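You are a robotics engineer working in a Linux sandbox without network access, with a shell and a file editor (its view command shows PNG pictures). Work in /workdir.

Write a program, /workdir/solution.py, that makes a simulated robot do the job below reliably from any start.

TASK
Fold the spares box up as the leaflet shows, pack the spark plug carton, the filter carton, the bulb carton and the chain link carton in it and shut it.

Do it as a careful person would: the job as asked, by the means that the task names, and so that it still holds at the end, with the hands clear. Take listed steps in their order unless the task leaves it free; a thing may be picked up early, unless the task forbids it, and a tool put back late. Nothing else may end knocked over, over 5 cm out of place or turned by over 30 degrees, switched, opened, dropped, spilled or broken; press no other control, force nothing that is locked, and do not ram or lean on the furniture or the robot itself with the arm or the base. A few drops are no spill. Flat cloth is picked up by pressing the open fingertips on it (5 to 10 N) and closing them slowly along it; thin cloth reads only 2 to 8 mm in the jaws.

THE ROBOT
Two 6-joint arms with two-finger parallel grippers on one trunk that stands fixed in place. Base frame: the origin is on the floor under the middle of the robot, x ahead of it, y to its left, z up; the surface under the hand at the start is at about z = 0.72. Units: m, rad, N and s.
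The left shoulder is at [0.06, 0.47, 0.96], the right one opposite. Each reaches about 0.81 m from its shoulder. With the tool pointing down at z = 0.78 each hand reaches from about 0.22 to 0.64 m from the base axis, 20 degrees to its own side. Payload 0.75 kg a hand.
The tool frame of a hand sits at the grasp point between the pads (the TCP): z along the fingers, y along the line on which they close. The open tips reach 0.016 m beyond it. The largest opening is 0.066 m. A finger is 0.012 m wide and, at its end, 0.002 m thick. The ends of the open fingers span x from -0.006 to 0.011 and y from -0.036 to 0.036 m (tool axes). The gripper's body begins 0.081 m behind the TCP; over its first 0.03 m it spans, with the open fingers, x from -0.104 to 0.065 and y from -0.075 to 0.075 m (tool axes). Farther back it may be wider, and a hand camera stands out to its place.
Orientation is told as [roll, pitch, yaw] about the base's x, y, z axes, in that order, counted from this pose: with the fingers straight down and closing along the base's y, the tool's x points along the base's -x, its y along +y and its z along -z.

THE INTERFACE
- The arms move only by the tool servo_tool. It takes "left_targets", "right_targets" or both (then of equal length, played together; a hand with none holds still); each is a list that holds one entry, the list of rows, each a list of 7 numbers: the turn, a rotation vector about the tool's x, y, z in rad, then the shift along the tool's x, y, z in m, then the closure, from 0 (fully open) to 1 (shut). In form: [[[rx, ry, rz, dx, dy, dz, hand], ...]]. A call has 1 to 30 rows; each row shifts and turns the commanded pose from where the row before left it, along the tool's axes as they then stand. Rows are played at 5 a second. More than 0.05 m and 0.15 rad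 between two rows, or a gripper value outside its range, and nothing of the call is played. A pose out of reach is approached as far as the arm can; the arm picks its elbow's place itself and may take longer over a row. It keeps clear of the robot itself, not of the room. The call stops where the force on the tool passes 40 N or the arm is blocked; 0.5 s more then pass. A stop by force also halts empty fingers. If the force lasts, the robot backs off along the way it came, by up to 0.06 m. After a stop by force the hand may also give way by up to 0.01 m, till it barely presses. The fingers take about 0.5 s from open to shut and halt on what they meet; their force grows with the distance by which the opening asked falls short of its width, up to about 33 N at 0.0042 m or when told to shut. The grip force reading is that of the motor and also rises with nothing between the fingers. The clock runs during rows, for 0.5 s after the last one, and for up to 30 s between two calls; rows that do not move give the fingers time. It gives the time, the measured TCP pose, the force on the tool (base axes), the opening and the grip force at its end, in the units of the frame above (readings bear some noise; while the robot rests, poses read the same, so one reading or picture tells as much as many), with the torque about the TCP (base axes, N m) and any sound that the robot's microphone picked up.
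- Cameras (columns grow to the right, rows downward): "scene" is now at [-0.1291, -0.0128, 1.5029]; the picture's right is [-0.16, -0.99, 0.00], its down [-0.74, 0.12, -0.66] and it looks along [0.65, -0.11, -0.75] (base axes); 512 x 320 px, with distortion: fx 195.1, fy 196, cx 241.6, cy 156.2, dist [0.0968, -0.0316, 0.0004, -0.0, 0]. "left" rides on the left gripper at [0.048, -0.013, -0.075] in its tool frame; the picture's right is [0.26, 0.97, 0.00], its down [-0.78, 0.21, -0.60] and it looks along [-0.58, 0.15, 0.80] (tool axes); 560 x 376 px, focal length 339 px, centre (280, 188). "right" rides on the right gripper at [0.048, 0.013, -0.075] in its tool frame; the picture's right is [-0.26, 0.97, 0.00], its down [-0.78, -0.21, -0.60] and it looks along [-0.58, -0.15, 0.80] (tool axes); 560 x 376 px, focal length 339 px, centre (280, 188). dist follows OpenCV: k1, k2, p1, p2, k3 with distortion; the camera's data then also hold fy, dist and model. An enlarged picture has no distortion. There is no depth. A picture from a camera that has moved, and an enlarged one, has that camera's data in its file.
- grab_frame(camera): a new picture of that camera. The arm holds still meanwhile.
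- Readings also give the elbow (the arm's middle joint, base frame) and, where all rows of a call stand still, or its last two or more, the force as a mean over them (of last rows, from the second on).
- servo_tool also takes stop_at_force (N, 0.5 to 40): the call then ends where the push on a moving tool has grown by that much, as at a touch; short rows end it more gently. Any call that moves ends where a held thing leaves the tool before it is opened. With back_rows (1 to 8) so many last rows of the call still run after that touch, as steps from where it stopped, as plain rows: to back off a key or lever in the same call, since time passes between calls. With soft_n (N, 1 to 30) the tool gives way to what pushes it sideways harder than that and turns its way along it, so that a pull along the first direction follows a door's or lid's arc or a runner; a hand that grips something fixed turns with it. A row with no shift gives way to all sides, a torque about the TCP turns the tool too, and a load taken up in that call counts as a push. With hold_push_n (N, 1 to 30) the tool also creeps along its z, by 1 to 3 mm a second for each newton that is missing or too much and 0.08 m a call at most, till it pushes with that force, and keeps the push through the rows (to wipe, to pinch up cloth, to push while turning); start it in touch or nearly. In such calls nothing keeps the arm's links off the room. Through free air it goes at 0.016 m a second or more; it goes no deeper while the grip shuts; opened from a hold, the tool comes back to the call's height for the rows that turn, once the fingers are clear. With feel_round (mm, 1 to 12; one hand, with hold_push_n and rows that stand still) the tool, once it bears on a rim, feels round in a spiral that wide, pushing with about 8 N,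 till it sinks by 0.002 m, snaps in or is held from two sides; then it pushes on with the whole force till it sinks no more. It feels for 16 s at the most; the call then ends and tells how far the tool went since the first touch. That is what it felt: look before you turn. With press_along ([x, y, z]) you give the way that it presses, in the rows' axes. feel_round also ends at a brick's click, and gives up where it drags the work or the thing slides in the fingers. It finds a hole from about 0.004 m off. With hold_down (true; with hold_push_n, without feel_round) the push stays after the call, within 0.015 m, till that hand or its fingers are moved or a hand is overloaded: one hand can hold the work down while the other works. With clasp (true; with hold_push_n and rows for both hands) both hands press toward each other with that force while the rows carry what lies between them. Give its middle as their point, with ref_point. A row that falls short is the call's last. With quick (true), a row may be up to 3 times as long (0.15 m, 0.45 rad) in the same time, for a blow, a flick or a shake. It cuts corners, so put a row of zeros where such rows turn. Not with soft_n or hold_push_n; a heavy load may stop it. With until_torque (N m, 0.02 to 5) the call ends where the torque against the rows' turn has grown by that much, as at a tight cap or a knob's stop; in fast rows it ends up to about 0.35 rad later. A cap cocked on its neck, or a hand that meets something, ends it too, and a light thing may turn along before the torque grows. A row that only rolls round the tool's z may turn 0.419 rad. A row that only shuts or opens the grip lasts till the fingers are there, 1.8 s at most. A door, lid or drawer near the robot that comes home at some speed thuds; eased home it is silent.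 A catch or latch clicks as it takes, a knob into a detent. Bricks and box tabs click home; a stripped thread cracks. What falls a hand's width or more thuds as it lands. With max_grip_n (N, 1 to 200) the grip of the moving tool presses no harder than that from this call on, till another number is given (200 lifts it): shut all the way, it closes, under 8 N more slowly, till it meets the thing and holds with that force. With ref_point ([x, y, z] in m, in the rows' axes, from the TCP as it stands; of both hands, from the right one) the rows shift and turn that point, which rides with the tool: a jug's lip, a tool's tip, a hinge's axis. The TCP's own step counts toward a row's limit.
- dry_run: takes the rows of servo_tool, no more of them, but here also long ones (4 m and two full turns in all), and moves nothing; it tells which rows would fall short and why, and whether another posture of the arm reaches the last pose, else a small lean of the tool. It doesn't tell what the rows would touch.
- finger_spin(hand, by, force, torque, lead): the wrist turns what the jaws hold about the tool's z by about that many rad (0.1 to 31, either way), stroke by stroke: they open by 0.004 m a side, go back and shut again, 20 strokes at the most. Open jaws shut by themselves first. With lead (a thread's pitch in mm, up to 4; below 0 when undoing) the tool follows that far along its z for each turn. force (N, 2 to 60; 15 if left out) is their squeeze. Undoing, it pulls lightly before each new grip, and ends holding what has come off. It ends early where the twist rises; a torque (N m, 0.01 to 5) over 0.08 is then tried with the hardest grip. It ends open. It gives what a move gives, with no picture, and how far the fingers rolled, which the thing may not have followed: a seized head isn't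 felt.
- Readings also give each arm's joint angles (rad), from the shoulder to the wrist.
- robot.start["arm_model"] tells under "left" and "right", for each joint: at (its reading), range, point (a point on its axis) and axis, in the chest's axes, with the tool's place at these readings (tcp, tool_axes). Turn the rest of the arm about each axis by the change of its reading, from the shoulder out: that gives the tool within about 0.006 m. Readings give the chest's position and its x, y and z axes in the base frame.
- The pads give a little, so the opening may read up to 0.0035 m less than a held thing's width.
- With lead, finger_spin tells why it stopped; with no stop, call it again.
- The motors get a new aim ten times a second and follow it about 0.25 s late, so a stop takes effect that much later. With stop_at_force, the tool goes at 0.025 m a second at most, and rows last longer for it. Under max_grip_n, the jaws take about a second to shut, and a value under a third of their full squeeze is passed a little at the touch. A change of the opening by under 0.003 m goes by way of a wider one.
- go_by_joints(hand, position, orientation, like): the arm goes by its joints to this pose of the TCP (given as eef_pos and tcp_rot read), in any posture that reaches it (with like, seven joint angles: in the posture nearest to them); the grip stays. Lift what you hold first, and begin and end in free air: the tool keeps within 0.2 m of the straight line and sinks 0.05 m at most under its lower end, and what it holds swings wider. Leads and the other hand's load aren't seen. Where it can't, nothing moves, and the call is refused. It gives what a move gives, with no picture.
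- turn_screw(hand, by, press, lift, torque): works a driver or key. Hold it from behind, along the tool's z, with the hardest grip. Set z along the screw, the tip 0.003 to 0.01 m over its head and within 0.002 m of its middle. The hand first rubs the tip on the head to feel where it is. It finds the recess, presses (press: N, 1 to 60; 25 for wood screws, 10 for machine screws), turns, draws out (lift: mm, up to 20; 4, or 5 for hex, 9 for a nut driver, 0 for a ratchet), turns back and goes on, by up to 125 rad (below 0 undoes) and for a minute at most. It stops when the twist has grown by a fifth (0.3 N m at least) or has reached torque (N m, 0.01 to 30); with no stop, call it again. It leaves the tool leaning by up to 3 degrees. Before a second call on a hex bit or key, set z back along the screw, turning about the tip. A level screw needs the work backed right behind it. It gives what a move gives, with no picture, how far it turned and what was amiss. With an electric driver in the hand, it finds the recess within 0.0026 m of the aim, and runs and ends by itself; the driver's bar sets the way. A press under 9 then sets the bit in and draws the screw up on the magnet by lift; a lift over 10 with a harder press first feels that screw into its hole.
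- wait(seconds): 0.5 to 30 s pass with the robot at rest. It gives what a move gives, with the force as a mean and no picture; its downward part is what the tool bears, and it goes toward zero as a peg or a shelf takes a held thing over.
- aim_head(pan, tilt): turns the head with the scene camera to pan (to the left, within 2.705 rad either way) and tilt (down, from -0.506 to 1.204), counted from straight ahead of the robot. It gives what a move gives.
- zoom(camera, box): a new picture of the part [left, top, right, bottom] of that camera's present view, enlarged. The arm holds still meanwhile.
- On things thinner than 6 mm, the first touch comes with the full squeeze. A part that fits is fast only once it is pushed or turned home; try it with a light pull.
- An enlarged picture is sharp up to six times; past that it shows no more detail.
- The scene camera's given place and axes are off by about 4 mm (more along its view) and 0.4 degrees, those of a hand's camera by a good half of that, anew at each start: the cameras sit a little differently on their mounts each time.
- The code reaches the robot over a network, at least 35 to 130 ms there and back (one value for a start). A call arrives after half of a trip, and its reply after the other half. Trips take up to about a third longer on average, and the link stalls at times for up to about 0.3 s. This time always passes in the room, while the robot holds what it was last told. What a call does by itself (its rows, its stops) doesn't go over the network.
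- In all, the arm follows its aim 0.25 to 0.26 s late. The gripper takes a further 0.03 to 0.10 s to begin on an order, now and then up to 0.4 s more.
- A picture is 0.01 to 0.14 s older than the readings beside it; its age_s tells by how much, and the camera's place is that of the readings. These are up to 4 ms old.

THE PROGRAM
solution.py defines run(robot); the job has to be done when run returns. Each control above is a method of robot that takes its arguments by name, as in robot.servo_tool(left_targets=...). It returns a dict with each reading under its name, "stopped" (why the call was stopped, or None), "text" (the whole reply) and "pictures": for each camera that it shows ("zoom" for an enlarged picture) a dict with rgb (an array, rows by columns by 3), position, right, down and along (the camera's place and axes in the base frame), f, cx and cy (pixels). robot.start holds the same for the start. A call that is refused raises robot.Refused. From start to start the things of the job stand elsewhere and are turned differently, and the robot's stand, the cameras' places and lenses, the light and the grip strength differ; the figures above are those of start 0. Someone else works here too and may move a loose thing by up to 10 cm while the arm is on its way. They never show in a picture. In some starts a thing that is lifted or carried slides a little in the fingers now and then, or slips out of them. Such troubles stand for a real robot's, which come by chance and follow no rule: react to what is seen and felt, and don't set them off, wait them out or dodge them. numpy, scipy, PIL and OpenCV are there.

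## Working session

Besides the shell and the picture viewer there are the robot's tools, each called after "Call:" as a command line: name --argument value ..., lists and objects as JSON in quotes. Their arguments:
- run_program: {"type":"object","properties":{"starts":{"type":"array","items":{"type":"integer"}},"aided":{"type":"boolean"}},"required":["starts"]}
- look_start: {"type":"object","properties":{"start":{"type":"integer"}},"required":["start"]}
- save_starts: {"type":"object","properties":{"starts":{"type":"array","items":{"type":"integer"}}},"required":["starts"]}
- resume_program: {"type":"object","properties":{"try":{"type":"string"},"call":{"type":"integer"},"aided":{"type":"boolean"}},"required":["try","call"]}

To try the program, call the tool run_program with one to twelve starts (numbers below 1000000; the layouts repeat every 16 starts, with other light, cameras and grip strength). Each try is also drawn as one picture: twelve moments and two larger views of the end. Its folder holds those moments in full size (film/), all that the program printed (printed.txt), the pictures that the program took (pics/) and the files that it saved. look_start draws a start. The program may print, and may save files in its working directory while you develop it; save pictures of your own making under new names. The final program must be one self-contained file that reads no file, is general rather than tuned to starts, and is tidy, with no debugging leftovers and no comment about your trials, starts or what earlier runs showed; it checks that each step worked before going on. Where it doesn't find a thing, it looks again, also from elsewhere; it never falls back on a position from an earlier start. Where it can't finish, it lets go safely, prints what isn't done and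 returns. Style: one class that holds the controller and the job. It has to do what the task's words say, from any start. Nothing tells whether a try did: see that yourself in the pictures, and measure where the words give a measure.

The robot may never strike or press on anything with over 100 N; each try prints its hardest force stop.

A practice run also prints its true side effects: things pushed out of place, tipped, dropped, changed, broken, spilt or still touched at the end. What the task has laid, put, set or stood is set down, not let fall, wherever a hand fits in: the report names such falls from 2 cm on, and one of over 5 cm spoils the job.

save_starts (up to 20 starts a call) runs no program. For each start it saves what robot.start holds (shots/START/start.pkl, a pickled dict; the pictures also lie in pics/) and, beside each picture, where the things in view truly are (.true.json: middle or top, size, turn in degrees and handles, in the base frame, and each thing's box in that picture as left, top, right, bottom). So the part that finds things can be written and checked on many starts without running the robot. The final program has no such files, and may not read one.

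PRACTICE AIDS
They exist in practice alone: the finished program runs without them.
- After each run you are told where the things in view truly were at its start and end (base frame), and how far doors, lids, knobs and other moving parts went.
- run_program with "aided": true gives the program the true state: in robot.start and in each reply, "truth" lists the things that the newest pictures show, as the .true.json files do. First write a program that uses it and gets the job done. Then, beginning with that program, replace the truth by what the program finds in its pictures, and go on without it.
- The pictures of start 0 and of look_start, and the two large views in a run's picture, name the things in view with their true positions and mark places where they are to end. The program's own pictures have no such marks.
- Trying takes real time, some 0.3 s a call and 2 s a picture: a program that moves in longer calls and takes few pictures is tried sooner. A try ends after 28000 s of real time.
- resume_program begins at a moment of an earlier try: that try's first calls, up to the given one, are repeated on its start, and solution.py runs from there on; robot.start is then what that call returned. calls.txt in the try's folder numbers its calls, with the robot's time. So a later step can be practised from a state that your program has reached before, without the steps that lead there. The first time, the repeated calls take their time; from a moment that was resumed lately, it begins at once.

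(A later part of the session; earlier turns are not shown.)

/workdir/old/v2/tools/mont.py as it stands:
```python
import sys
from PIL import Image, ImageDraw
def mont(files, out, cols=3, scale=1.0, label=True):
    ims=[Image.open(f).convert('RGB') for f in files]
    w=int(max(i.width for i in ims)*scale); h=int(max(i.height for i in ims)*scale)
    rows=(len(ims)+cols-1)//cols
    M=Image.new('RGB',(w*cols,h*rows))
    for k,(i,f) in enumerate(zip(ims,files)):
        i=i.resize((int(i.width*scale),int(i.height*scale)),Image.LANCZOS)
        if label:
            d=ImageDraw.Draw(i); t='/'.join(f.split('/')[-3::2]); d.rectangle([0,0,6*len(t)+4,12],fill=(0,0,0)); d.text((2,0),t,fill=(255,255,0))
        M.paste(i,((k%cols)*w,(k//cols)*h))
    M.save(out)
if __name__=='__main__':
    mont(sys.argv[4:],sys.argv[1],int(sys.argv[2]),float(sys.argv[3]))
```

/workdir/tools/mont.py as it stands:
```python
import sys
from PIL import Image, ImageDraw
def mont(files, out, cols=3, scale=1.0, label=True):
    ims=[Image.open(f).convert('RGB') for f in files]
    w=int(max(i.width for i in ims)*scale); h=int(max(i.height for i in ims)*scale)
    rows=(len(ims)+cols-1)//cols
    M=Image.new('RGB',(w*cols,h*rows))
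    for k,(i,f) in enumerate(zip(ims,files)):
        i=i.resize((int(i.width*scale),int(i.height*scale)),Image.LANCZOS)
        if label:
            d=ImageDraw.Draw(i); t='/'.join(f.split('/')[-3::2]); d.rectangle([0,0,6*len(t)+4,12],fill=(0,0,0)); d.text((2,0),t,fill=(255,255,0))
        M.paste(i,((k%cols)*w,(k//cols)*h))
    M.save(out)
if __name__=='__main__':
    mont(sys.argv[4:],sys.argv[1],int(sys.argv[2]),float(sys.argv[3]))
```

Call:
run_program --starts '[122,123,124,125,126,127,129,131,132,133,134,150]' --aided false

```text
start 122: the program ran to its end; ended at 1255 s after 382 calls; force stops 0; side effects: none; picture: runs/067_start122/film.png
truly, at the start (base frame, m): spares box middle [0.308, -0.108, 0.721], turned 153.0 degrees; spark plug carton middle [0.428, 0.105, 0.731], turned 58.0 degrees; spares box inside top [0.307, -0.11, 0.723], turned 153.0 degrees; filter carton middle [0.488, 0.177, 0.731], turned 163.0 degrees; bulb carton middle [0.56, 0.134, 0.73], turned -32.0 degrees; chain link carton middle [0.531, 0.263, 0.729], turned -117.0 degrees; spares box left side middle [0.407, -0.159, 0.721], turned to 0.0 degrees (shut 90.0, open 0.0); spares box left front ear middle [0.451, -0.072, 0.721], turned to -0.0 degrees (shut 90.0, open 0.0); spares box front wall middle [0.352, -0.023, 0.721], turned to -0.0 degrees (shut 90.0, open 0.0); spares box wall top middle [0.365, 0.002, 0.721], turned to -0.0 degrees (shut 90.0, open 0.0); spares box left back ear middle [0.363, -0.243, 0.721], turned to 0.0 degrees (shut 90.0, open 0.0); spares box inner wall middle [0.377, 0.026, 0.721], turned to 0.0 degrees (shut 90.0, open 0.0); spares box back wall middle [0.265, -0.193, 0.721], turned to -0.0 degrees (shut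 90.0, open 0.0); spares box right side middle [0.21, -0.057, 0.721], turned to 0.0 degrees (shut 90.0, open 0.0); spares box right front ear middle [0.254, 0.029, 0.721], turned to -0.0 degrees (shut 90.0, open 0.0); spares box left lid wing middle [0.311, -0.322, 0.721], turned to 0.0 degrees (shut 90.0, open 0.0)
truly, at the end (base frame, m): spares box middle [0.352, -0.051, 0.721], turned 180.0 degrees; chain link carton middle [0.348, -0.026, 0.732], turned 88.0 degrees
truly, parts that move: spares box left side turns from 90 (shut) to 0 (open) degrees: 0 at the start, 0 to 136.7 on the way, 89.4 at the end; spares box left front ear turns from 90 (shut) to 0 (open) degrees: -0 at the start, -1.6 to 144.9 on the way, 89.6 at the end; spares box front wall turns from 90 (shut) to 0 (open) degrees: -0 at the start, -0 to 92.8 on the way, 89.4 at the end; spares box wall top turns from 90 (shut) to 0 (open) degrees: -0 at the start, -0 to 97.2 on the way, 86.8 at the end; spares box left back ear turns from 90 (shut) to 0 (open) degrees: 0 at the start, -3.6 to 148.5 on the way, 89.5 at the end; spares box inner wall turns from 90 (shut) to 0 (open) degrees: 0 at the start, 0 to 108.5 on the way, 93.4 at the end; spares box back wall turns from 90 (shut) to 0 (open) degrees: -0 at the start, -1.2 to 90.5 on the way, 88.9 at the end; spares box right side turns from 90 (shut) to 0 (open) degrees: 0 at the start, 0 to 137 on the way, 89.4 at the end
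The box is folded, packed and shut.

start 123: the program ran to its end; ended at 1358 s after 405 calls; force stops 0; side effects: none; picture: runs/067_start123/film.png
truly, at the start (base frame, m): spares box middle [0.389, -0.078, 0.721], turned 121.0 degrees; spark plug carton middle [0.49, 0.171, 0.731], turned -122.0 degrees; spares box inside top [0.388, -0.079, 0.723], turned 121.0 degrees; filter carton middle [0.587, 0.135, 0.731], turned 105.0 degrees; bulb carton middle [0.659, 0.181, 0.73], turned 16.0 degrees; chain link carton middle [0.605, 0.259, 0.729], turned -91.0 degrees; spares box left side middle [0.447, -0.172, 0.721], turned to 0.0 degrees (shut 90.0, open 0.0); spares box back wall middle [0.307, -0.127, 0.721], turned to -0.0 degrees (shut 90.0, open 0.0); spares box front wall middle [0.471, -0.028, 0.721], turned to -0.0 degrees (shut 90.0, open 0.0); spares box left back ear middle [0.365, -0.222, 0.721], turned to 0.0 degrees (shut 90.0, open 0.0); spares box left front ear middle [0.53, -0.122, 0.721], turned to -0.0 degrees (shut 90.0, open 0.0); spares box wall top middle [0.495, -0.014, 0.721], turned to -0.0 degrees (shut 90.0, open 0.0); spares box right side middle [0.332, 0.017, 0.721], turned to -0.0 degrees (shut 90.0, open 0.0); spares box inner wall middle [0.518, 0.0, 0.721], turned to -0.0 degrees (shut 90.0, open 0.0); spares box right back ear middle [0.251, -0.033, 0.721], turned to 0.0 degrees (shut 90.0, open 0.0); spares box right front ear middle [0.416, 0.067, 0.721], turned to -0.0 degrees (shut 90.0, open 0.0)
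truly, at the end (base frame, m): spares box middle [0.348, -0.049, 0.721], turned -180.0 degrees; spark plug carton middle [0.302, -0.058, 0.735], turned 91.0 degrees
truly, parts that move: spares box left side turns from 90 (shut) to 0 (open) degrees: 0 at the start, 0 to 136.7 on the way, 89.4 at the end; spares box back wall turns from 90 (shut) to 0 (open) degrees: -0 at the start, -1.3 to 90.5 on the way, 87.4 at the end; spares box front wall turns from 90 (shut) to 0 (open) degrees: -0 at the start, -0.1 to 94.2 on the way, 89.4 at the end; spares box left back ear turns from 90 (shut) to 0 (open) degrees: 0 at the start, -3.5 to 134.9 on the way, 89.4 at the end; spares box left front ear turns from 90 (shut) to 0 (open) degrees: -0 at the start, -1.3 to 139.8 on the way, 89.6 at the end; spares box wall top turns from 90 (shut) to 0 (open) degrees: -0 at the start, -0 to 89.7 on the way, 89.3 at the end; spares box right side turns from 90 (shut) to 0 (open) degrees: -0 at the start, -0 to 136.7 on the way, 89.3 at the end; spares box inner wall turns from 90 (shut) to 0 (open) degrees: -0 at the start, -0 to 110.2 on the way, 90.2 at the end
The box is folded, packed and shut.

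start 124: the program ran to its end; ended at 1279 s after 406 calls; force stops 1, the hardest at 40 N; side effects: none; picture: runs/067_start124/film.png
truly, at the start (base frame, m): spares box middle [0.289, -0.202, 0.721], turned 122.0 degrees; spark plug carton middle [0.615, 0.136, 0.731], turned 79.0 degrees; spares box inside top [0.287, -0.203, 0.723], turned 122.0 degrees; filter carton middle [0.384, 0.013, 0.731], turned -62.0 degrees; bulb carton middle [0.453, 0.095, 0.73], turned 11.0 degrees; chain link carton middle [0.545, 0.085, 0.729], turned 80.0 degrees; spares box front wall middle [0.37, -0.151, 0.721], turned to -0.0 degrees (shut 90.0, open 0.0); spares box left front ear middle [0.43, -0.244, 0.721], turned to -0.0 degrees (shut 90.0, open 0.0); spares box wall top middle [0.393, -0.137, 0.721], turned to -0.0 degrees (shut 90.0, open 0.0); spares box right front ear middle [0.313, -0.057, 0.721], turned to -0.0 degrees (shut 90.0, open 0.0); spares box left side middle [0.348, -0.296, 0.721], turned to 0.0 degrees (shut 90.0, open 0.0); spares box inner wall middle [0.416, -0.123, 0.721], turned to -0.0 degrees (shut 90.0, open 0.0); spares box back wall middle [0.208, -0.253, 0.721], turned to -0.0 degrees (shut 90.0, open 0.0); spares box right side middle [0.23, -0.108, 0.721], turned to 0.0 degrees (shut 90.0, open 0.0); spares box left back ear middle [0.267, -0.346, 0.721], turned to 0.0 degrees (shut 90.0, open 0.0); box leaflet middle [0.676, -0.018, 0.853], turned -135.0 degrees
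truly, at the end (base frame, m): spares box middle [0.344, -0.055, 0.721], turned -177.0 degrees; spark plug carton middle [0.291, -0.061, 0.734], turned 92.0 degrees
truly, parts that move: spares box front wall turns from 90 (shut) to 0 (open) degrees: -0 at the start, -0.1 to 95.3 on the way, 89.4 at the end; spares box left front ear turns from 90 (shut) to 0 (open) degrees: -0 at the start, -1.2 to 146.2 on the way, 89.6 at the end; spares box wall top turns from 90 (shut) to 0 (open) degrees: -0 at the start, -0 to 96.7 on the way, 90.6 at the end; spares box right front ear turns from 90 (shut) to 0 (open) degrees: -0 at the start, -1.2 to 144.5 on the way, 89.6 at the end; spares box left side turns from 90 (shut) to 0 (open) degrees: 0 at the start, 0 to 136.6 on the way, 89.4 at the end; spares box inner wall turns from 90 (shut) to 0 (open) degrees: -0 at the start, -0 to 110.3 on the way, 89.3 at the end; spares box back wall turns from 90 (shut) to 0 (open) degrees: -0 at the start, -1.2 to 90.5 on the way, 87.4 at the end; spares box right side turns from 90 (shut) to 0 (open) degrees: 0 at the start, 0 to 136.5 on the way, 89.4 at the end
The box is folded, packed and shut.

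start 125: the program ran to its end; ended at 1197 s after 372 calls; force stops 0; side effects: none; picture: runs/067_start125/film.png
truly, at the start (base frame, m): spares box middle [0.377, -0.202, 0.721], turned 115.0 degrees; spark plug carton middle [0.456, 0.07, 0.731], turned -25.0 degrees; spares box inside top [0.376, -0.203, 0.723], turned 115.0 degrees; filter carton middle [0.499, 0.175, 0.731], turned 35.0 degrees; bulb carton middle [0.337, 0.035, 0.73], turned -119.0 degrees; chain link carton middle [0.592, 0.186, 0.729], turned 144.0 degrees; spares box front wall middle [0.464, -0.162, 0.721], turned to -0.0 degrees (shut 90.0, open 0.0); spares box wall top middle [0.489, -0.15, 0.721], turned to -0.0 degrees (shut 90.0, open 0.0); spares box left side middle [0.424, -0.303, 0.721], turned to 0.0 degrees (shut 90.0, open 0.0); spares box right side middle [0.33, -0.102, 0.721], turned to 0.0 degrees (shut 90.0, open 0.0); spares box inner wall middle [0.513, -0.139, 0.721], turned to -0.0 degrees (shut 90.0, open 0.0); spares box back wall middle [0.291, -0.243, 0.721], turned to -0.0 degrees (shut 90.0, open 0.0); spares box left front ear middle [0.512, -0.261, 0.721], turned to -0.0 degrees (shut 90.0, open 0.0); spares box right front ear middle [0.419, -0.061, 0.721], turned to -0.0 degrees (shut 90.0, open 0.0); spares box left back ear middle [0.338, -0.343, 0.721], turned to 0.0 degrees (shut 90.0, open 0.0); spares box right back ear middle [0.244, -0.143, 0.721], turned to 0.0 degrees (shut 90.0, open 0.0)
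truly, at the end (base frame, m): spares box middle [0.338, -0.092, 0.721], turned -179.0 degrees; chain link carton middle [0.333, -0.076, 0.732], turned 90.0 degrees
truly, parts that move: spares box front wall turns from 90 (shut) to 0 (open) degrees: -0 at the start, -0 to 94.1 on the way, 89.5 at the end; spares box wall top turns from 90 (shut) to 0 (open) degrees: -0 at the start, -0 to 94.9 on the way, 90.4 at the end; spares box left side turns from 90 (shut) to 0 (open) degrees: 0 at the start, 0 to 137 on the way, 89.5 at the end; spares box right side turns from 90 (shut) to 0 (open) degrees: 0 at the start, 0 to 137.6 on the way, 89.4 at the end; spares box inner wall turns from 90 (shut) to 0 (open) degrees: -0 at the start, -0 to 110.6 on the way, 90.1 at the end; spares box back wall turns from 90 (shut) to 0 (open) degrees: -0 at the start, -1.2 to 90.5 on the way, 87.3 at the end; spares box left front ear turns from 90 (shut) to 0 (open) degrees: -0 at the start, -1.5 to 142.7 on the way, 89.6 at the end; spares box right front ear turns from 90 (shut) to 0 (open) degrees: -0 at the start, -1.9 to 144 on the way, 89.6 at the end
The box is folded, packed and shut.

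start 126: the program ran to its end; ended at 1456 s after 451 calls; force stops 1, the hardest at 53 N; side effects: none; picture: runs/067_start126/film.png
truly, at the start (base frame, m): spares box middle [0.36, -0.146, 0.721], turned 157.0 degrees; spark plug carton middle [0.498, 0.108, 0.731], turned 107.0 degrees; spares box inside top [0.359, -0.148, 0.723], turned 157.0 degrees; filter carton middle [0.635, 0.28, 0.731], turned -87.0 degrees; bulb carton middle [0.584, 0.138, 0.73], turned 163.0 degrees; chain link carton middle [0.641, 0.173, 0.729], turned 169.0 degrees; spares box right side middle [0.258, -0.103, 0.721], turned to 0.0 degrees (shut 90.0, open 0.0); spares box front wall middle [0.397, -0.058, 0.721], turned to -0.0 degrees (shut 90.0, open 0.0); spares box back wall middle [0.323, -0.234, 0.721], turned to -0.0 degrees (shut 90.0, open 0.0); spares box right front ear middle [0.296, -0.013, 0.721], turned to -0.0 degrees (shut 90.0, open 0.0); spares box wall top middle [0.407, -0.032, 0.721], turned to -0.0 degrees (shut 90.0, open 0.0); spares box right back ear middle [0.221, -0.191, 0.721], turned to 0.0 degrees (shut 90.0, open 0.0); spares box inner wall middle [0.418, -0.007, 0.721], turned to 0.0 degrees (shut 90.0, open 0.0); spares box left side middle [0.462, -0.189, 0.721], turned to 0.0 degrees (shut 90.0, open 0.0); spares box left front ear middle [0.499, -0.099, 0.721], turned to -0.0 degrees (shut 90.0, open 0.0); spares box left back ear middle [0.425, -0.276, 0.721], turned to 0.0 degrees (shut 90.0, open 0.0)
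truly, at the end (base frame, m): spares box middle [0.358, -0.052, 0.721], turned -171.0 degrees; spark plug carton middle [0.309, -0.071, 0.734], turned 103.0 degrees
truly, parts that move: spares box right side turns from 90 (shut) to 0 (open) degrees: 0 at the start, 0 to 137.2 on the way, 89.7 at the end; spares box front wall turns from 90 (shut) to 0 (open) degrees: -0 at the start, -0 to 97.1 on the way, 89.5 at the end; spares box back wall turns from 90 (shut) to 0 (open) degrees: -0 at the start, -1.5 to 90.5 on the way, 87.5 at the end; spares box right front ear turns from 90 (shut) to 0 (open) degrees: -0 at the start, -1.6 to 143.6 on the way, 89.6 at the end; spares box wall top turns from 90 (shut) to 0 (open) degrees: -0 at the start, -0.1 to 98.1 on the way, 88.2 at the end; spares box right back ear turns from 90 (shut) to 0 (open) degrees: 0 at the start, -4.1 to 143.5 on the way, 89.4 at the end; spares box inner wall turns from 90 (shut) to 0 (open) degrees: 0 at the start, -0.2 to 110.1 on the way, 92.3 at the end; spares box left side turns from 90 (shut) to 0 (open) degrees: 0 at the start, 0 to 138.1 on the way, 89.9 at the end
The box is folded, packed and shut.

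start 127: the program ran to its end; ended at 1282 s after 400 calls; force stops 0; side effects: none; picture: runs/067_start127/film.png
truly, at the start (base frame, m): spares box middle [0.487, -0.185, 0.721], turned 144.0 degrees; spark plug carton middle [0.494, 0.061, 0.731], turned -153.0 degrees; spares box inside top [0.486, -0.187, 0.723], turned 144.0 degrees; filter carton middle [0.563, 0.143, 0.731], turned 45.0 degrees; bulb carton middle [0.716, 0.28, 0.73], turned 124.0 degrees; chain link carton middle [0.64, 0.278, 0.729], turned 122.0 degrees; spares box right back ear middle [0.342, -0.197, 0.721], turned to 0.0 degrees (shut 90.0, open 0.0); spares box right side middle [0.398, -0.12, 0.721], turned to 0.0 degrees (shut 90.0, open 0.0); spares box back wall middle [0.43, -0.263, 0.721], turned to -0.0 degrees (shut 90.0, open 0.0); spares box right lid wing middle [0.294, -0.279, 0.721], turned to 0.0 degrees (shut 90.0, open 0.0); spares box lid middle [0.376, -0.335, 0.721], turned to -0.0 degrees (shut 90.0, open 0.0); spares box right front ear middle [0.456, -0.042, 0.721], turned to -0.0 degrees (shut 90.0, open 0.0); spares box front wall middle [0.544, -0.108, 0.721], turned to -0.0 degrees (shut 90.0, open 0.0); spares box left back ear middle [0.519, -0.328, 0.721], turned to 0.0 degrees (shut 90.0, open 0.0); spares box wall top middle [0.56, -0.086, 0.721], turned to -0.0 degrees (shut 90.0, open 0.0); spares box left side middle [0.576, -0.251, 0.721], turned to 0.0 degrees (shut 90.0, open 0.0)
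truly, at the end (base frame, m): spares box middle [0.361, -0.041, 0.721], turned -174.0 degrees; filter carton middle [0.405, -0.033, 0.734], turned -84.0 degrees; spares box wall top middle [0.354, 0.027, 0.769], turned to 91.8 degrees (shut 90.0, open 0.0)
truly, parts that move: spares box right back ear turns from 90 (shut) to 0 (open) degrees: 0 at the start, -4 to 141.6 on the way, 89.4 at the end; spares box right side turns from 90 (shut) to 0 (open) degrees: 0 at the start, 0 to 136.4 on the way, 89.5 at the end; spares box back wall turns from 90 (shut) to 0 (open) degrees: -0 at the start, -1.3 to 90.5 on the way, 87.4 at the end; spares box right lid wing turns from 90 (shut) to 0 (open) degrees: 0 at the start, 0 to 162.5 on the way, 94.4 at the end; spares box lid turns from 90 (shut) to 0 (open) degrees: -0 at the start, -1.7 to 93.4 on the way, 93.4 at the end; spares box right front ear turns from 90 (shut) to 0 (open) degrees: -0 at the start, -1.1 to 142.9 on the way, 89.6 at the end; spares box front wall turns from 90 (shut) to 0 (open) degrees: -0 at the start, -0 to 95.7 on the way, 89.5 at the end; spares box left back ear turns from 90 (shut) to 0 (open) degrees: 0 at the start, -3.5 to 143.6 on the way, 89.4 at the end
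The filter carton slipped or was stopped on its way.
The box is folded, packed and shut.

start 129: the program ran to its end; ended at 1186 s after 374 calls; force stops 0; side effects: none; picture: runs/067_start129/film.png
truly, at the start (base frame, m): spares box middle [0.324, -0.259, 0.721], turned 108.0 degrees; spark plug carton middle [0.342, -0.025, 0.731], turned 132.0 degrees; spares box inside top [0.322, -0.259, 0.723], turned 108.0 degrees; filter carton middle [0.444, 0.063, 0.731], turned 170.0 degrees; bulb carton middle [0.539, 0.118, 0.73], turned -125.0 degrees; chain link carton middle [0.615, 0.246, 0.729], turned -96.0 degrees; spares box front wall middle [0.415, -0.23, 0.721], turned to -0.0 degrees (shut 90.0, open 0.0); spares box right front ear middle [0.384, -0.124, 0.721], turned to -0.0 degrees (shut 90.0, open 0.0); spares box wall top middle [0.442, -0.222, 0.721], turned to -0.0 degrees (shut 90.0, open 0.0); spares box right side middle [0.291, -0.153, 0.721], turned to 0.0 degrees (shut 90.0, open 0.0); spares box inner wall middle [0.467, -0.214, 0.721], turned to 0.0 degrees (shut 90.0, open 0.0); spares box left front ear middle [0.45, -0.335, 0.721], turned to -0.0 degrees (shut 90.0, open 0.0); spares box back wall middle [0.233, -0.288, 0.721], turned to -0.0 degrees (shut 90.0, open 0.0); spares box left side middle [0.357, -0.364, 0.721], turned to 0.0 degrees (shut 90.0, open 0.0); spares box left back ear middle [0.267, -0.393, 0.721], turned to 0.0 degrees (shut 90.0, open 0.0); box leaflet middle [0.695, 0.03, 0.853], turned -131.0 degrees
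truly, at the end (base frame, m): spares box middle [0.359, -0.066, 0.721], turned -173.0 degrees; bulb carton middle [0.358, -0.098, 0.733], turned -173.0 degrees
truly, parts that move: spares box front wall turns from 90 (shut) to 0 (open) degrees: -0 at the start, -0 to 93.5 on the way, 89.4 at the end; spares box right front ear turns from 90 (shut) to 0 (open) degrees: -0 at the start, -1.7 to 138.4 on the way, 89.6 at the end; spares box wall top turns from 90 (shut) to 0 (open) degrees: -0 at the start, -0 to 91.6 on the way, 88.9 at the end; spares box right side turns from 90 (shut) to 0 (open) degrees: 0 at the start, 0 to 137.2 on the way, 89.4 at the end; spares box inner wall turns from 90 (shut) to 0 (open) degrees: 0 at the start, 0 to 110.6 on the way, 91.4 at the end; spares box left front ear turns from 90 (shut) to 0 (open) degrees: -0 at the start, -1.4 to 147 on the way, 89.6 at the end; spares box back wall turns from 90 (shut) to 0 (open) degrees: -0 at the start, -1.2 to 90.5 on the way, 87.4 at the end; spares box left side turns from 90 (shut) to 0 (open) degrees: 0 at the start, 0 to 137 on the way, 89.4 at the end
The box is folded, packed and shut.

start 131: the program ran to its end; ended at 1243 s after 397 calls; force stops 0; side effects: none; picture: runs/067_start131/film.png
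truly, at the start (base frame, m): spares box middle [0.29, -0.215, 0.721], turned 115.0 degrees; spark plug carton middle [0.428, 0.02, 0.731], turned 77.0 degrees; spares box inside top [0.288, -0.215, 0.723], turned 115.0 degrees; filter carton middle [0.569, 0.17, 0.731], turned 24.0 degrees; bulb carton middle [0.472, 0.201, 0.73], turned -152.0 degrees; chain link carton middle [0.348, 0.043, 0.729], turned -70.0 degrees; spares box front wall middle [0.376, -0.174, 0.721], turned to -0.0 degrees (shut 90.0, open 0.0); spares box right front ear middle [0.331, -0.073, 0.721], turned to -0.0 degrees (shut 90.0, open 0.0); spares box wall top middle [0.401, -0.162, 0.721], turned to -0.0 degrees (shut 90.0, open 0.0); spares box right side middle [0.243, -0.114, 0.721], turned to 0.0 degrees (shut 90.0, open 0.0); spares box inner wall middle [0.426, -0.151, 0.721], turned to 0.0 degrees (shut 90.0, open 0.0); spares box back wall middle [0.203, -0.255, 0.721], turned to -0.0 degrees (shut 90.0, open 0.0); spares box left front ear middle [0.425, -0.273, 0.721], turned to -0.0 degrees (shut 90.0, open 0.0); spares box left side middle [0.337, -0.315, 0.721], turned to 0.0 degrees (shut 90.0, open 0.0); spares box left back ear middle [0.251, -0.355, 0.721], turned to 0.0 degrees (shut 90.0, open 0.0); box leaflet middle [0.676, 0.053, 0.853], turned -135.0 degrees
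truly, at the end (base frame, m): spares box middle [0.328, -0.072, 0.721], turned -177.0 degrees; filter carton middle [0.373, -0.065, 0.734], turned -87.0 degrees
truly, parts that move: spares box front wall turns from 90 (shut) to 0 (open) degrees: -0 at the start, -0 to 92.1 on the way, 89.4 at the end; spares box right front ear turns from 90 (shut) to 0 (open) degrees: -0 at the start, -1.6 to 147.3 on the way, 89.6 at the end; spares box wall top turns from 90 (shut) to 0 (open) degrees: -0 at the start, -0 to 97.3 on the way, 90.7 at the end; spares box right side turns from 90 (shut) to 0 (open) degrees: 0 at the start, 0 to 137.3 on the way, 89.3 at the end; spares box inner wall turns from 90 (shut) to 0 (open) degrees: 0 at the start, 0 to 110.7 on the way, 89.4 at the end; spares box back wall turns from 90 (shut) to 0 (open) degrees: -0 at the start, -1.3 to 90.5 on the way, 87.6 at the end; spares box left front ear turns from 90 (shut) to 0 (open) degrees: -0 at the start, -1.1 to 143.1 on the way, 89.6 at the end; spares box left side turns from 90 (shut) to 0 (open) degrees: 0 at the start, 0 to 135.6 on the way, 89.3 at the end
The box is folded, packed and shut.

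start 132: the program ran to its end; ended at 1262 s after 386 calls; force stops 0; side effects: none; picture: runs/067_start132/film.png
truly, at the start (base frame, m): spares box middle [0.362, -0.111, 0.721], turned 105.0 degrees; spark plug carton middle [0.506, 0.091, 0.731], turned -42.0 degrees; spares box inside top [0.36, -0.111, 0.723], turned 105.0 degrees; filter carton middle [0.537, 0.165, 0.731], turned 7.0 degrees; bulb carton middle [0.634, 0.23, 0.73], turned 145.0 degrees; chain link carton middle [0.716, 0.31, 0.729], turned 42.0 degrees; spares box right back ear middle [0.242, -0.028, 0.721], turned to 0.0 degrees (shut 90.0, open 0.0); spares box right side middle [0.334, -0.004, 0.721], turned to 0.0 degrees (shut 90.0, open 0.0); spares box back wall middle [0.269, -0.135, 0.721], turned to -0.0 degrees (shut 90.0, open 0.0); spares box lid middle [0.182, -0.158, 0.721], turned to -0.0 degrees (shut 90.0, open 0.0); spares box right front ear middle [0.428, 0.021, 0.721], turned to -0.0 degrees (shut 90.0, open 0.0); spares box front wall middle [0.455, -0.087, 0.721], turned to -0.0 degrees (shut 90.0, open 0.0); spares box left back ear middle [0.298, -0.242, 0.721], turned to 0.0 degrees (shut 90.0, open 0.0); spares box left side middle [0.39, -0.218, 0.721], turned to -0.0 degrees (shut 90.0, open 0.0); spares box wall top middle [0.481, -0.08, 0.721], turned to -0.0 degrees (shut 90.0, open 0.0); spares box left lid wing middle [0.204, -0.256, 0.721], turned to 0.0 degrees (shut 90.0, open 0.0)
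truly, at the end (base frame, m): spares box middle [0.367, -0.054, 0.721], turned -173.0 degrees; chain link carton middle [0.362, -0.035, 0.732], turned -83.0 degrees
truly, parts that move: spares box right back ear turns from 90 (shut) to 0 (open) degrees: 0 at the start, -4 to 142.3 on the way, 89.4 at the end; spares box right side turns from 90 (shut) to 0 (open) degrees: 0 at the start, 0 to 136.5 on the way, 89.3 at the end; spares box back wall turns from 90 (shut) to 0 (open) degrees: -0 at the start, -1.1 to 90.5 on the way, 87.4 at the end; spares box lid turns from 90 (shut) to 0 (open) degrees: -0 at the start, -0.9 to 93.2 on the way, 93.2 at the end; spares box right front ear turns from 90 (shut) to 0 (open) degrees: -0 at the start, -1.3 to 144.7 on the way, 89.6 at the end; spares box front wall turns from 90 (shut) to 0 (open) degrees: -0 at the start, -0 to 92.9 on the way, 89.4 at the end; spares box left back ear turns from 90 (shut) to 0 (open) degrees: 0 at the start, -3.3 to 140.4 on the way, 89.4 at the end; spares box left side turns from 90 (shut) to 0 (open) degrees: -0 at the start, -0 to 136.6 on the way, 89.3 at the end
The box is folded, packed and shut.

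start 133: the program ran to its end; ended at 1262 s after 391 calls; force stops 0; side effects: none; picture: runs/067_start133/film.png
truly, at the start (base frame, m): spares box middle [0.322, -0.216, 0.721], turned 113.0 degrees; spark plug carton middle [0.456, -0.023, 0.731], turned 132.0 degrees; spares box inside top [0.32, -0.216, 0.723], turned 113.0 degrees; filter carton middle [0.522, 0.071, 0.731], turned -119.0 degrees; bulb carton middle [0.657, 0.146, 0.73], turned -105.0 degrees; chain link carton middle [0.553, -0.005, 0.729], turned -45.0 degrees; spares box left front ear middle [0.454, -0.279, 0.721], turned to -0.0 degrees (shut 90.0, open 0.0); spares box left side middle [0.365, -0.317, 0.721], turned to -0.0 degrees (shut 90.0, open 0.0); spares box front wall middle [0.41, -0.178, 0.721], turned to -0.0 degrees (shut 90.0, open 0.0); spares box wall top middle [0.435, -0.167, 0.721], turned to -0.0 degrees (shut 90.0, open 0.0); spares box inner wall middle [0.46, -0.157, 0.721], turned to -0.0 degrees (shut 90.0, open 0.0); spares box left back ear middle [0.277, -0.354, 0.721], turned to 0.0 degrees (shut 90.0, open 0.0); spares box back wall middle [0.233, -0.253, 0.721], turned to -0.0 degrees (shut 90.0, open 0.0); spares box right front ear middle [0.368, -0.076, 0.721], turned to -0.0 degrees (shut 90.0, open 0.0); spares box right side middle [0.278, -0.114, 0.721], turned to -0.0 degrees (shut 90.0, open 0.0); spares box lid middle [0.15, -0.288, 0.721], turned to -0.0 degrees (shut 90.0, open 0.0)
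truly, at the end (base frame, m): spares box middle [0.381, -0.072, 0.721], turned -171.0 degrees; bulb carton middle [0.383, -0.107, 0.733], turned -172.0 degrees
truly, parts that move: spares box left front ear turns from 90 (shut) to 0 (open) degrees: -0 at the start, -1.1 to 146.6 on the way, 89.6 at the end; spares box left side turns from 90 (shut) to 0 (open) degrees: -0 at the start, -0 to 136.3 on the way, 89.4 at the end; spares box front wall turns from 90 (shut) to 0 (open) degrees: -0 at the start, -0 to 92.4 on the way, 89.4 at the end; spares box wall top turns from 90 (shut) to 0 (open) degrees: -0 at the start, -0 to 96.9 on the way, 90.1 at the end; spares box inner wall turns from 90 (shut) to 0 (open) degrees: -0 at the start, -0 to 110.9 on the way, 90.3 at the end; spares box left back ear turns from 90 (shut) to 0 (open) degrees: 0 at the start, -3.7 to 136.1 on the way, 89.4 at the end; spares box back wall turns from 90 (shut) to 0 (open) degrees: -0 at the start, -1.4 to 90.5 on the way, 87.8 at the end; spares box right front ear turns from 90 (shut) to 0 (open) degrees: -0 at the start, -1.8 to 143.1 on the way, 89.6 at the end
The box is folded, packed and shut.

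start 134: the program ran to its end; ended at 1513 s after 471 calls; force stops 1, the hardest at 40 N; side effects: none; picture: runs/067_start134/film.png
truly, at the start (base frame, m): spares box middle [0.265, -0.197, 0.721], turned 127.0 degrees; spark plug carton middle [0.312, 0.063, 0.731], turned -61.0 degrees; spares box inside top [0.264, -0.198, 0.723], turned 127.0 degrees; filter carton middle [0.419, 0.124, 0.731], turned 42.0 degrees; bulb carton middle [0.505, 0.262, 0.73], turned -142.0 degrees; chain link carton middle [0.425, 0.223, 0.729], turned -63.0 degrees; spares box front wall middle [0.342, -0.14, 0.721], turned to -0.0 degrees (shut 90.0, open 0.0); spares box wall top middle [0.364, -0.124, 0.721], turned to -0.0 degrees (shut 90.0, open 0.0); spares box inner wall middle [0.386, -0.108, 0.721], turned to 0.0 degrees (shut 90.0, open 0.0); spares box right front ear middle [0.278, -0.051, 0.721], turned to -0.0 degrees (shut 90.0, open 0.0); spares box left front ear middle [0.41, -0.228, 0.721], turned to -0.0 degrees (shut 90.0, open 0.0); spares box right side middle [0.199, -0.109, 0.721], turned to 0.0 degrees (shut 90.0, open 0.0); box leaflet middle [0.613, 0.09, 0.853], turned -138.0 degrees; spares box left side middle [0.332, -0.286, 0.721], turned to 0.0 degrees (shut 90.0, open 0.0); spares box back wall middle [0.189, -0.255, 0.721], turned to -0.0 degrees (shut 90.0, open 0.0); spares box left back ear middle [0.255, -0.343, 0.721], turned to 0.0 degrees (shut 90.0, open 0.0)
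truly, at the end (base frame, m): spares box middle [0.306, -0.093, 0.721], turned -171.0 degrees; filter carton middle [0.347, -0.087, 0.734], turned 95.0 degrees
truly, parts that move: spares box front wall turns from 90 (shut) to 0 (open) degrees: -0 at the start, -0 to 92.7 on the way, 89.5 at the end; spares box wall top turns from 90 (shut) to 0 (open) degrees: -0 at the start, -0.3 to 96.9 on the way, 86.5 at the end; spares box inner wall turns from 90 (shut) to 0 (open) degrees: 0 at the start, -0.5 to 110.2 on the way, 93.9 at the end; spares box right front ear turns from 90 (shut) to 0 (open) degrees: -0 at the start, -1.2 to 146.6 on the way, 89.6 at the end; spares box left front ear turns from 90 (shut) to 0 (open) degrees: -0 at the start, -1.3 to 142.9 on the way, 89.6 at the end; spares box right side turns from 90 (shut) to 0 (open) degrees: 0 at the start, 0 to 136.6 on the way, 89.3 at the end; spares box left side turns from 90 (shut) to 0 (open) degrees: 0 at the start, 0 to 136.8 on the way, 89.3 at the end; spares box back wall turns from 90 (shut) to 0 (open) degrees: -0 at the start, -1.2 to 90.5 on the way, 89.4 at the end
The box is folded, packed and shut.

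start 150: the program ran to its end; ended at 1453 s after 466 calls; force stops 0; side effects: none; picture: runs/067_start150/film.png
truly, at the start (base frame, m): spares box middle [0.266, -0.197, 0.721], turned 127.0 degrees; spark plug carton middle [0.312, 0.063, 0.731], turned -61.0 degrees; spares box inside top [0.264, -0.198, 0.723], turned 127.0 degrees; filter carton middle [0.419, 0.125, 0.731], turned 42.0 degrees; bulb carton middle [0.505, 0.263, 0.73], turned -142.0 degrees; chain link carton middle [0.424, 0.223, 0.729], turned -63.0 degrees; spares box front wall middle [0.342, -0.14, 0.721], turned to -0.0 degrees (shut 90.0, open 0.0); spares box wall top middle [0.364, -0.124, 0.721], turned to -0.0 degrees (shut 90.0, open 0.0); spares box left front ear middle [0.41, -0.228, 0.721], turned to -0.0 degrees (shut 90.0, open 0.0); spares box inner wall middle [0.386, -0.108, 0.721], turned to 0.0 degrees (shut 90.0, open 0.0); spares box left side middle [0.332, -0.286, 0.721], turned to 0.0 degrees (shut 90.0, open 0.0); spares box right front ear middle [0.278, -0.05, 0.721], turned to -0.0 degrees (shut 90.0, open 0.0); spares box right side middle [0.199, -0.109, 0.721], turned to 0.0 degrees (shut 90.0, open 0.0); spares box back wall middle [0.189, -0.255, 0.721], turned to -0.0 degrees (shut 90.0, open 0.0); spares box left back ear middle [0.255, -0.343, 0.721], turned to 0.0 degrees (shut 90.0, open 0.0); box leaflet middle [0.613, 0.09, 0.853], turned -138.0 degrees
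truly, at the end (base frame, m): spares box middle [0.309, -0.11, 0.721], turned -174.0 degrees; bulb carton middle [0.31, -0.144, 0.733], turned 97.0 degrees
truly, parts that move: spares box front wall turns from 90 (shut) to 0 (open) degrees: -0 at the start, -0 to 94.2 on the way, 89.5 at the end; spares box wall top turns from 90 (shut) to 0 (open) degrees: -0 at the start, -0 to 96.8 on the way, 92.5 at the end; spares box left front ear turns from 90 (shut) to 0 (open) degrees: -0 at the start, -1.9 to 144.6 on the way, 89.6 at the end; spares box inner wall turns from 90 (shut) to 0 (open) degrees: 0 at the start, 0 to 108.9 on the way, 88 at the end; spares box left side turns from 90 (shut) to 0 (open) degrees: 0 at the start, 0 to 136.9 on the way, 89.5 at the end; spares box right front ear turns from 90 (shut) to 0 (open) degrees: -0 at the start, -1.2 to 150.3 on the way, 89.6 at the end; spares box right side turns from 90 (shut) to 0 (open) degrees: 0 at the start, -0.3 to 136.4 on the way, 89.5 at the end; spares box back wall turns from 90 (shut) to 0 (open) degrees: -0 at the start, -1.3 to 90.5 on the way, 87.5 at the end
The box is folded, packed and shut.
```

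```bash
cd /workdir && cmp solution.py old/r067/solution.py && echo same && python tools/lint.py solution.py; wc solution.py; cat tools/ends.sh; sh tools/ends.sh 067 tmp/m.png 122 123 124 125 126 127; sh tools/ends.sh 067 tmp/m2.png 129 131 132 133 134 150; ls
```

```text
same
 1709 11390 93479 solution.py
#!/bin/bash
# ends.sh RUN OUT starts... : last zoom and right-hand picture of each
r=$1; o=$2; shift; shift; f=""
for s in $@; do f="$f $(ls runs/${r}_start$s/pics/*zoom.png | tail -1) $(ls runs/${r}_start$s/pics/*right.png | tail -1)"; done
python tools/mont.py $o 4 0.85 $f
old
pics
runs
shots
solution.py
src
start0
tmp
tools
```

View /workdir/tmp/m.png

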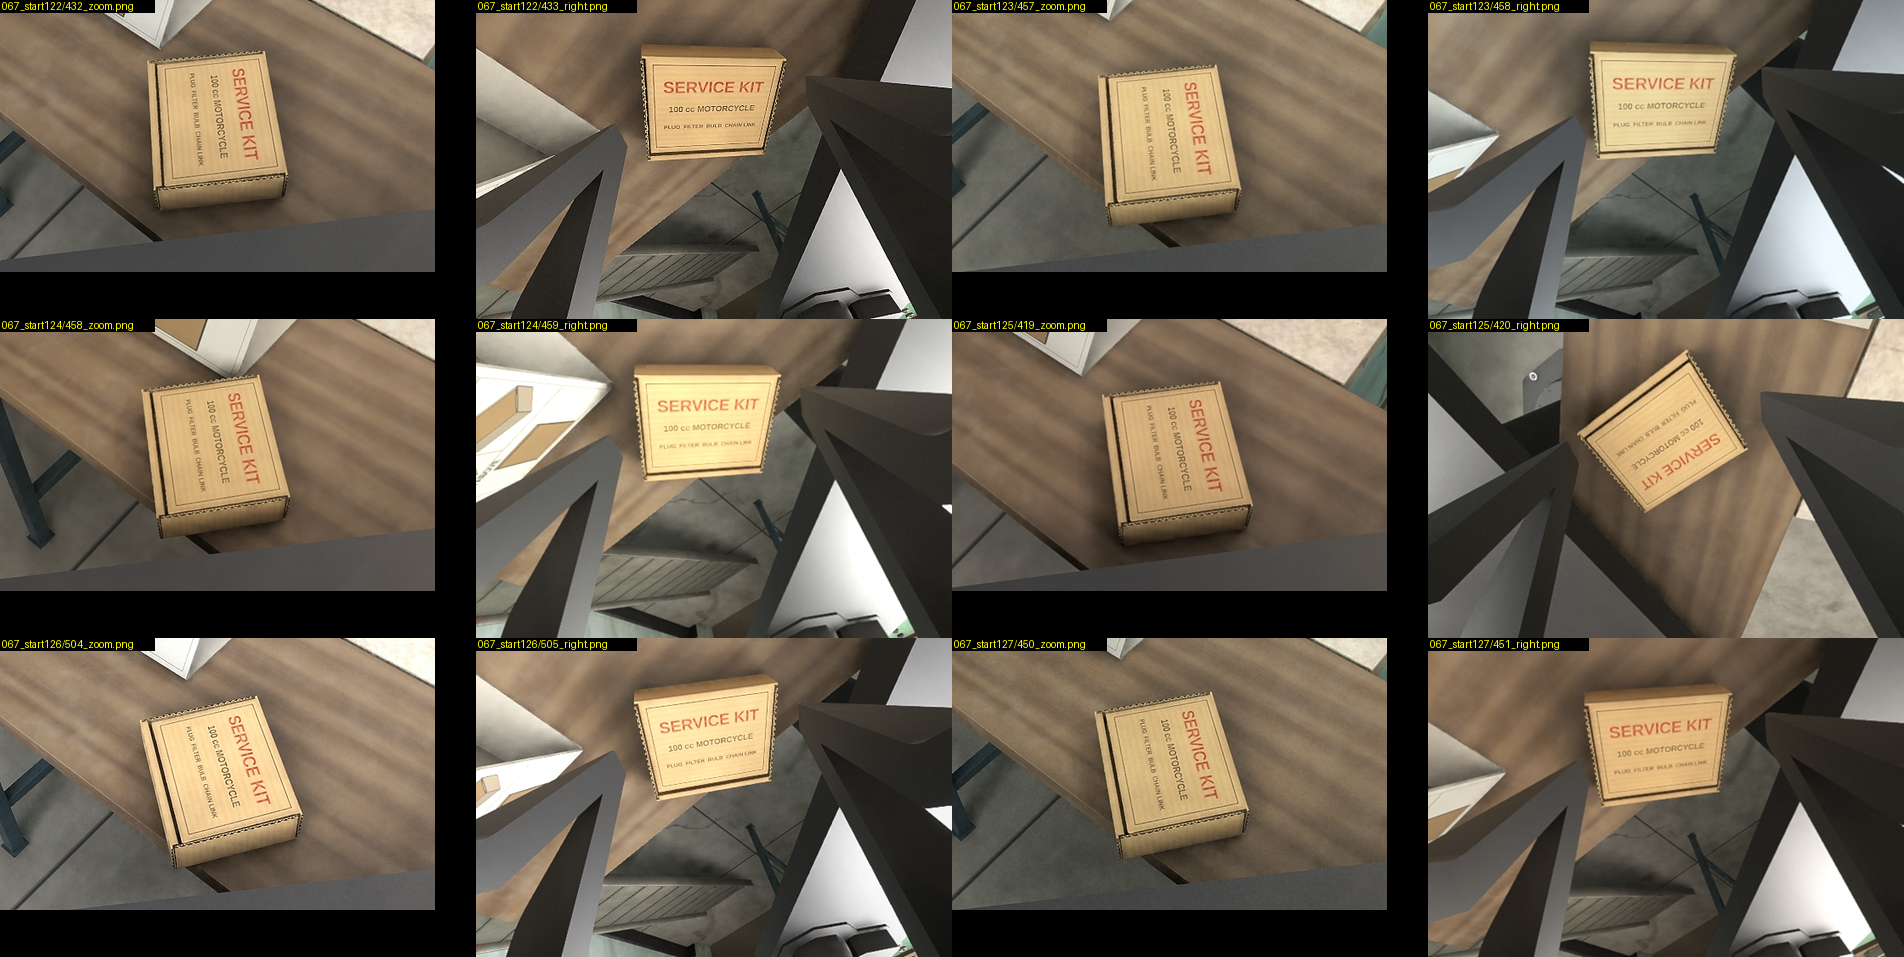

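View /workdir/tmp/m2.png

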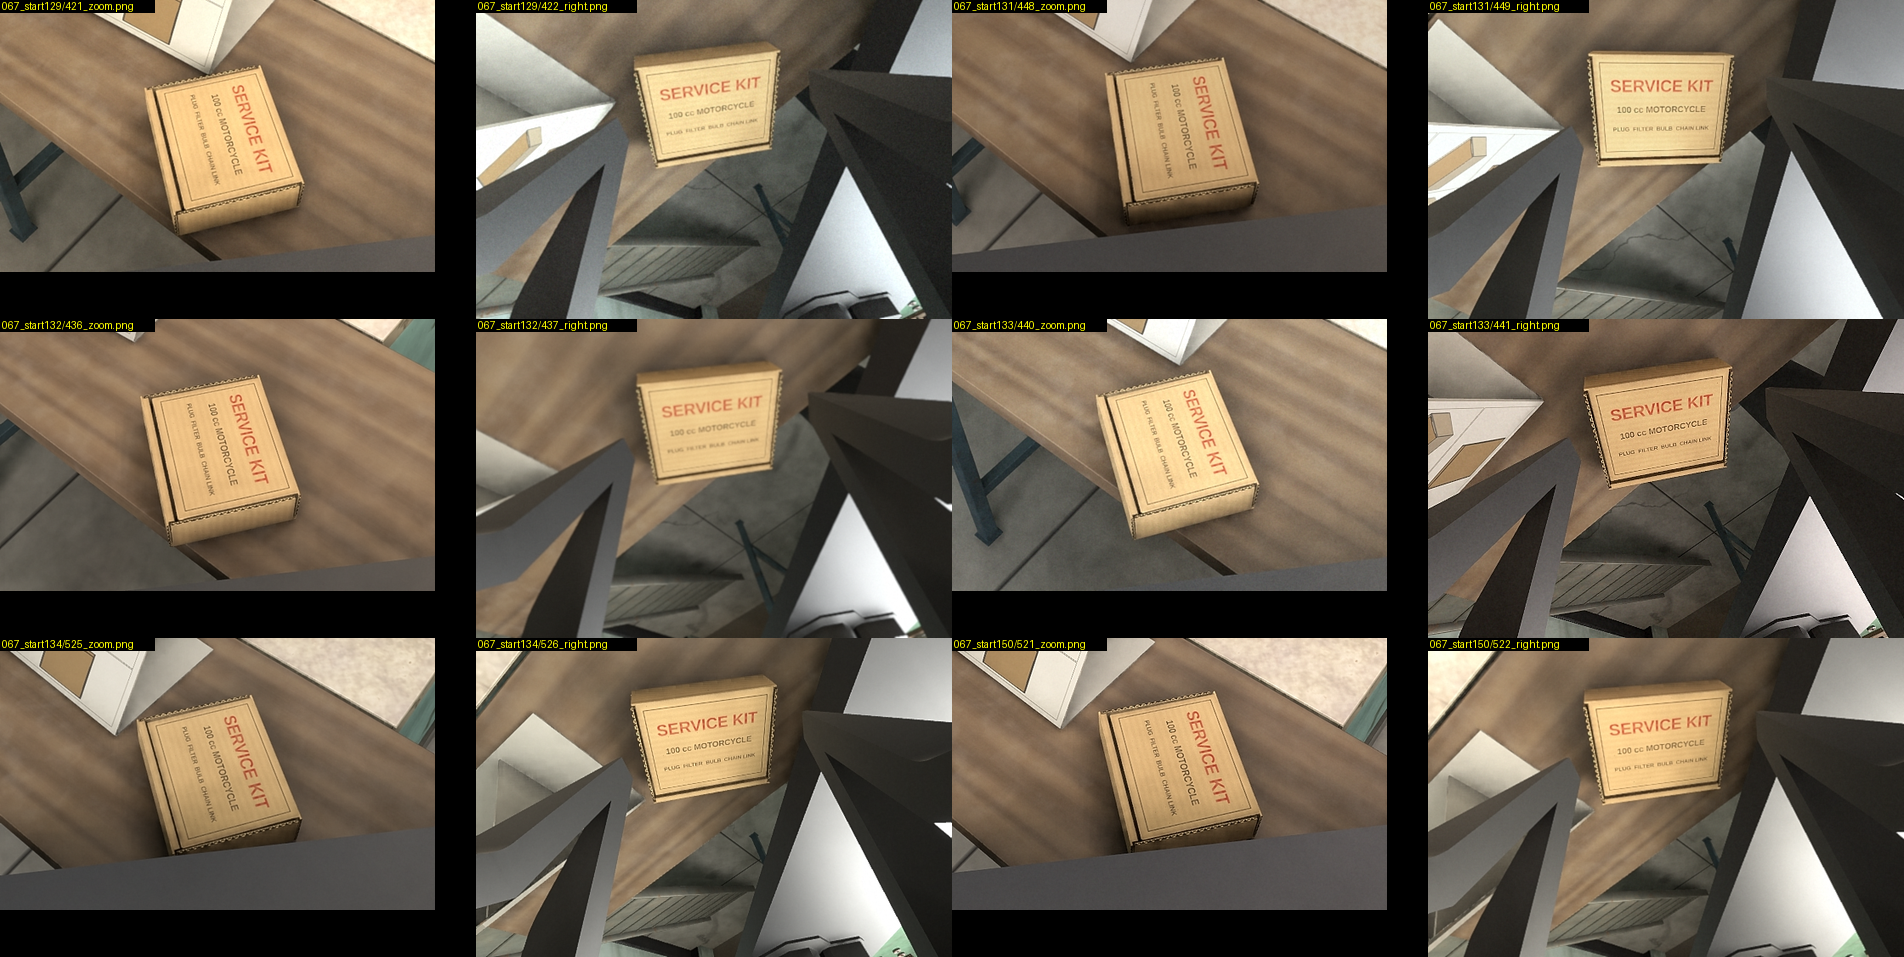

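```bash
cd /workdir && ls runs/067_start126 runs/067_start126/film; f=""; for s in 122 123 124 125 126 127 129 131 132 133 134 150; do f="$f $(ls runs/067_start$s/film/*.png | tail -1)"; done; python tools/mont.py tmp/m3.png 3 0.8 $f; for s in 124 126 134 127; do echo == $s; cat runs/067_start$s/printed.txt | head -20; grep -n -i -E "force|blocked|left the|slip" runs/067_start$s/calls.txt | head -10; done; head -5 runs/067_start126/calls.txt
```

```text
runs/067_start126:
calls.txt
film
film.png
pics
printed.txt
solution.py

runs/067_start126/film:
00_0s.png
01_40s.png
02_84s.png
03_130s.png
04_206s.png
05_324s.png
06_500s.png
07_712s.png
08_947s.png
09_1106s.png
10_1297s.png
11_1456s.png
== 124
The box is folded, packed and shut.
== 126
The box is folded, packed and shut.
== 134
The box is folded, packed and shut.
== 127
The filter carton slipped or was stopped on its way.
The box is folded, packed and shut.
1 1.4 s go_by_joints
2 3.6 s go_by_joints
3 5.0 s aim_head
4 5.0 s grab_frame
5 5.1 s zoom
```

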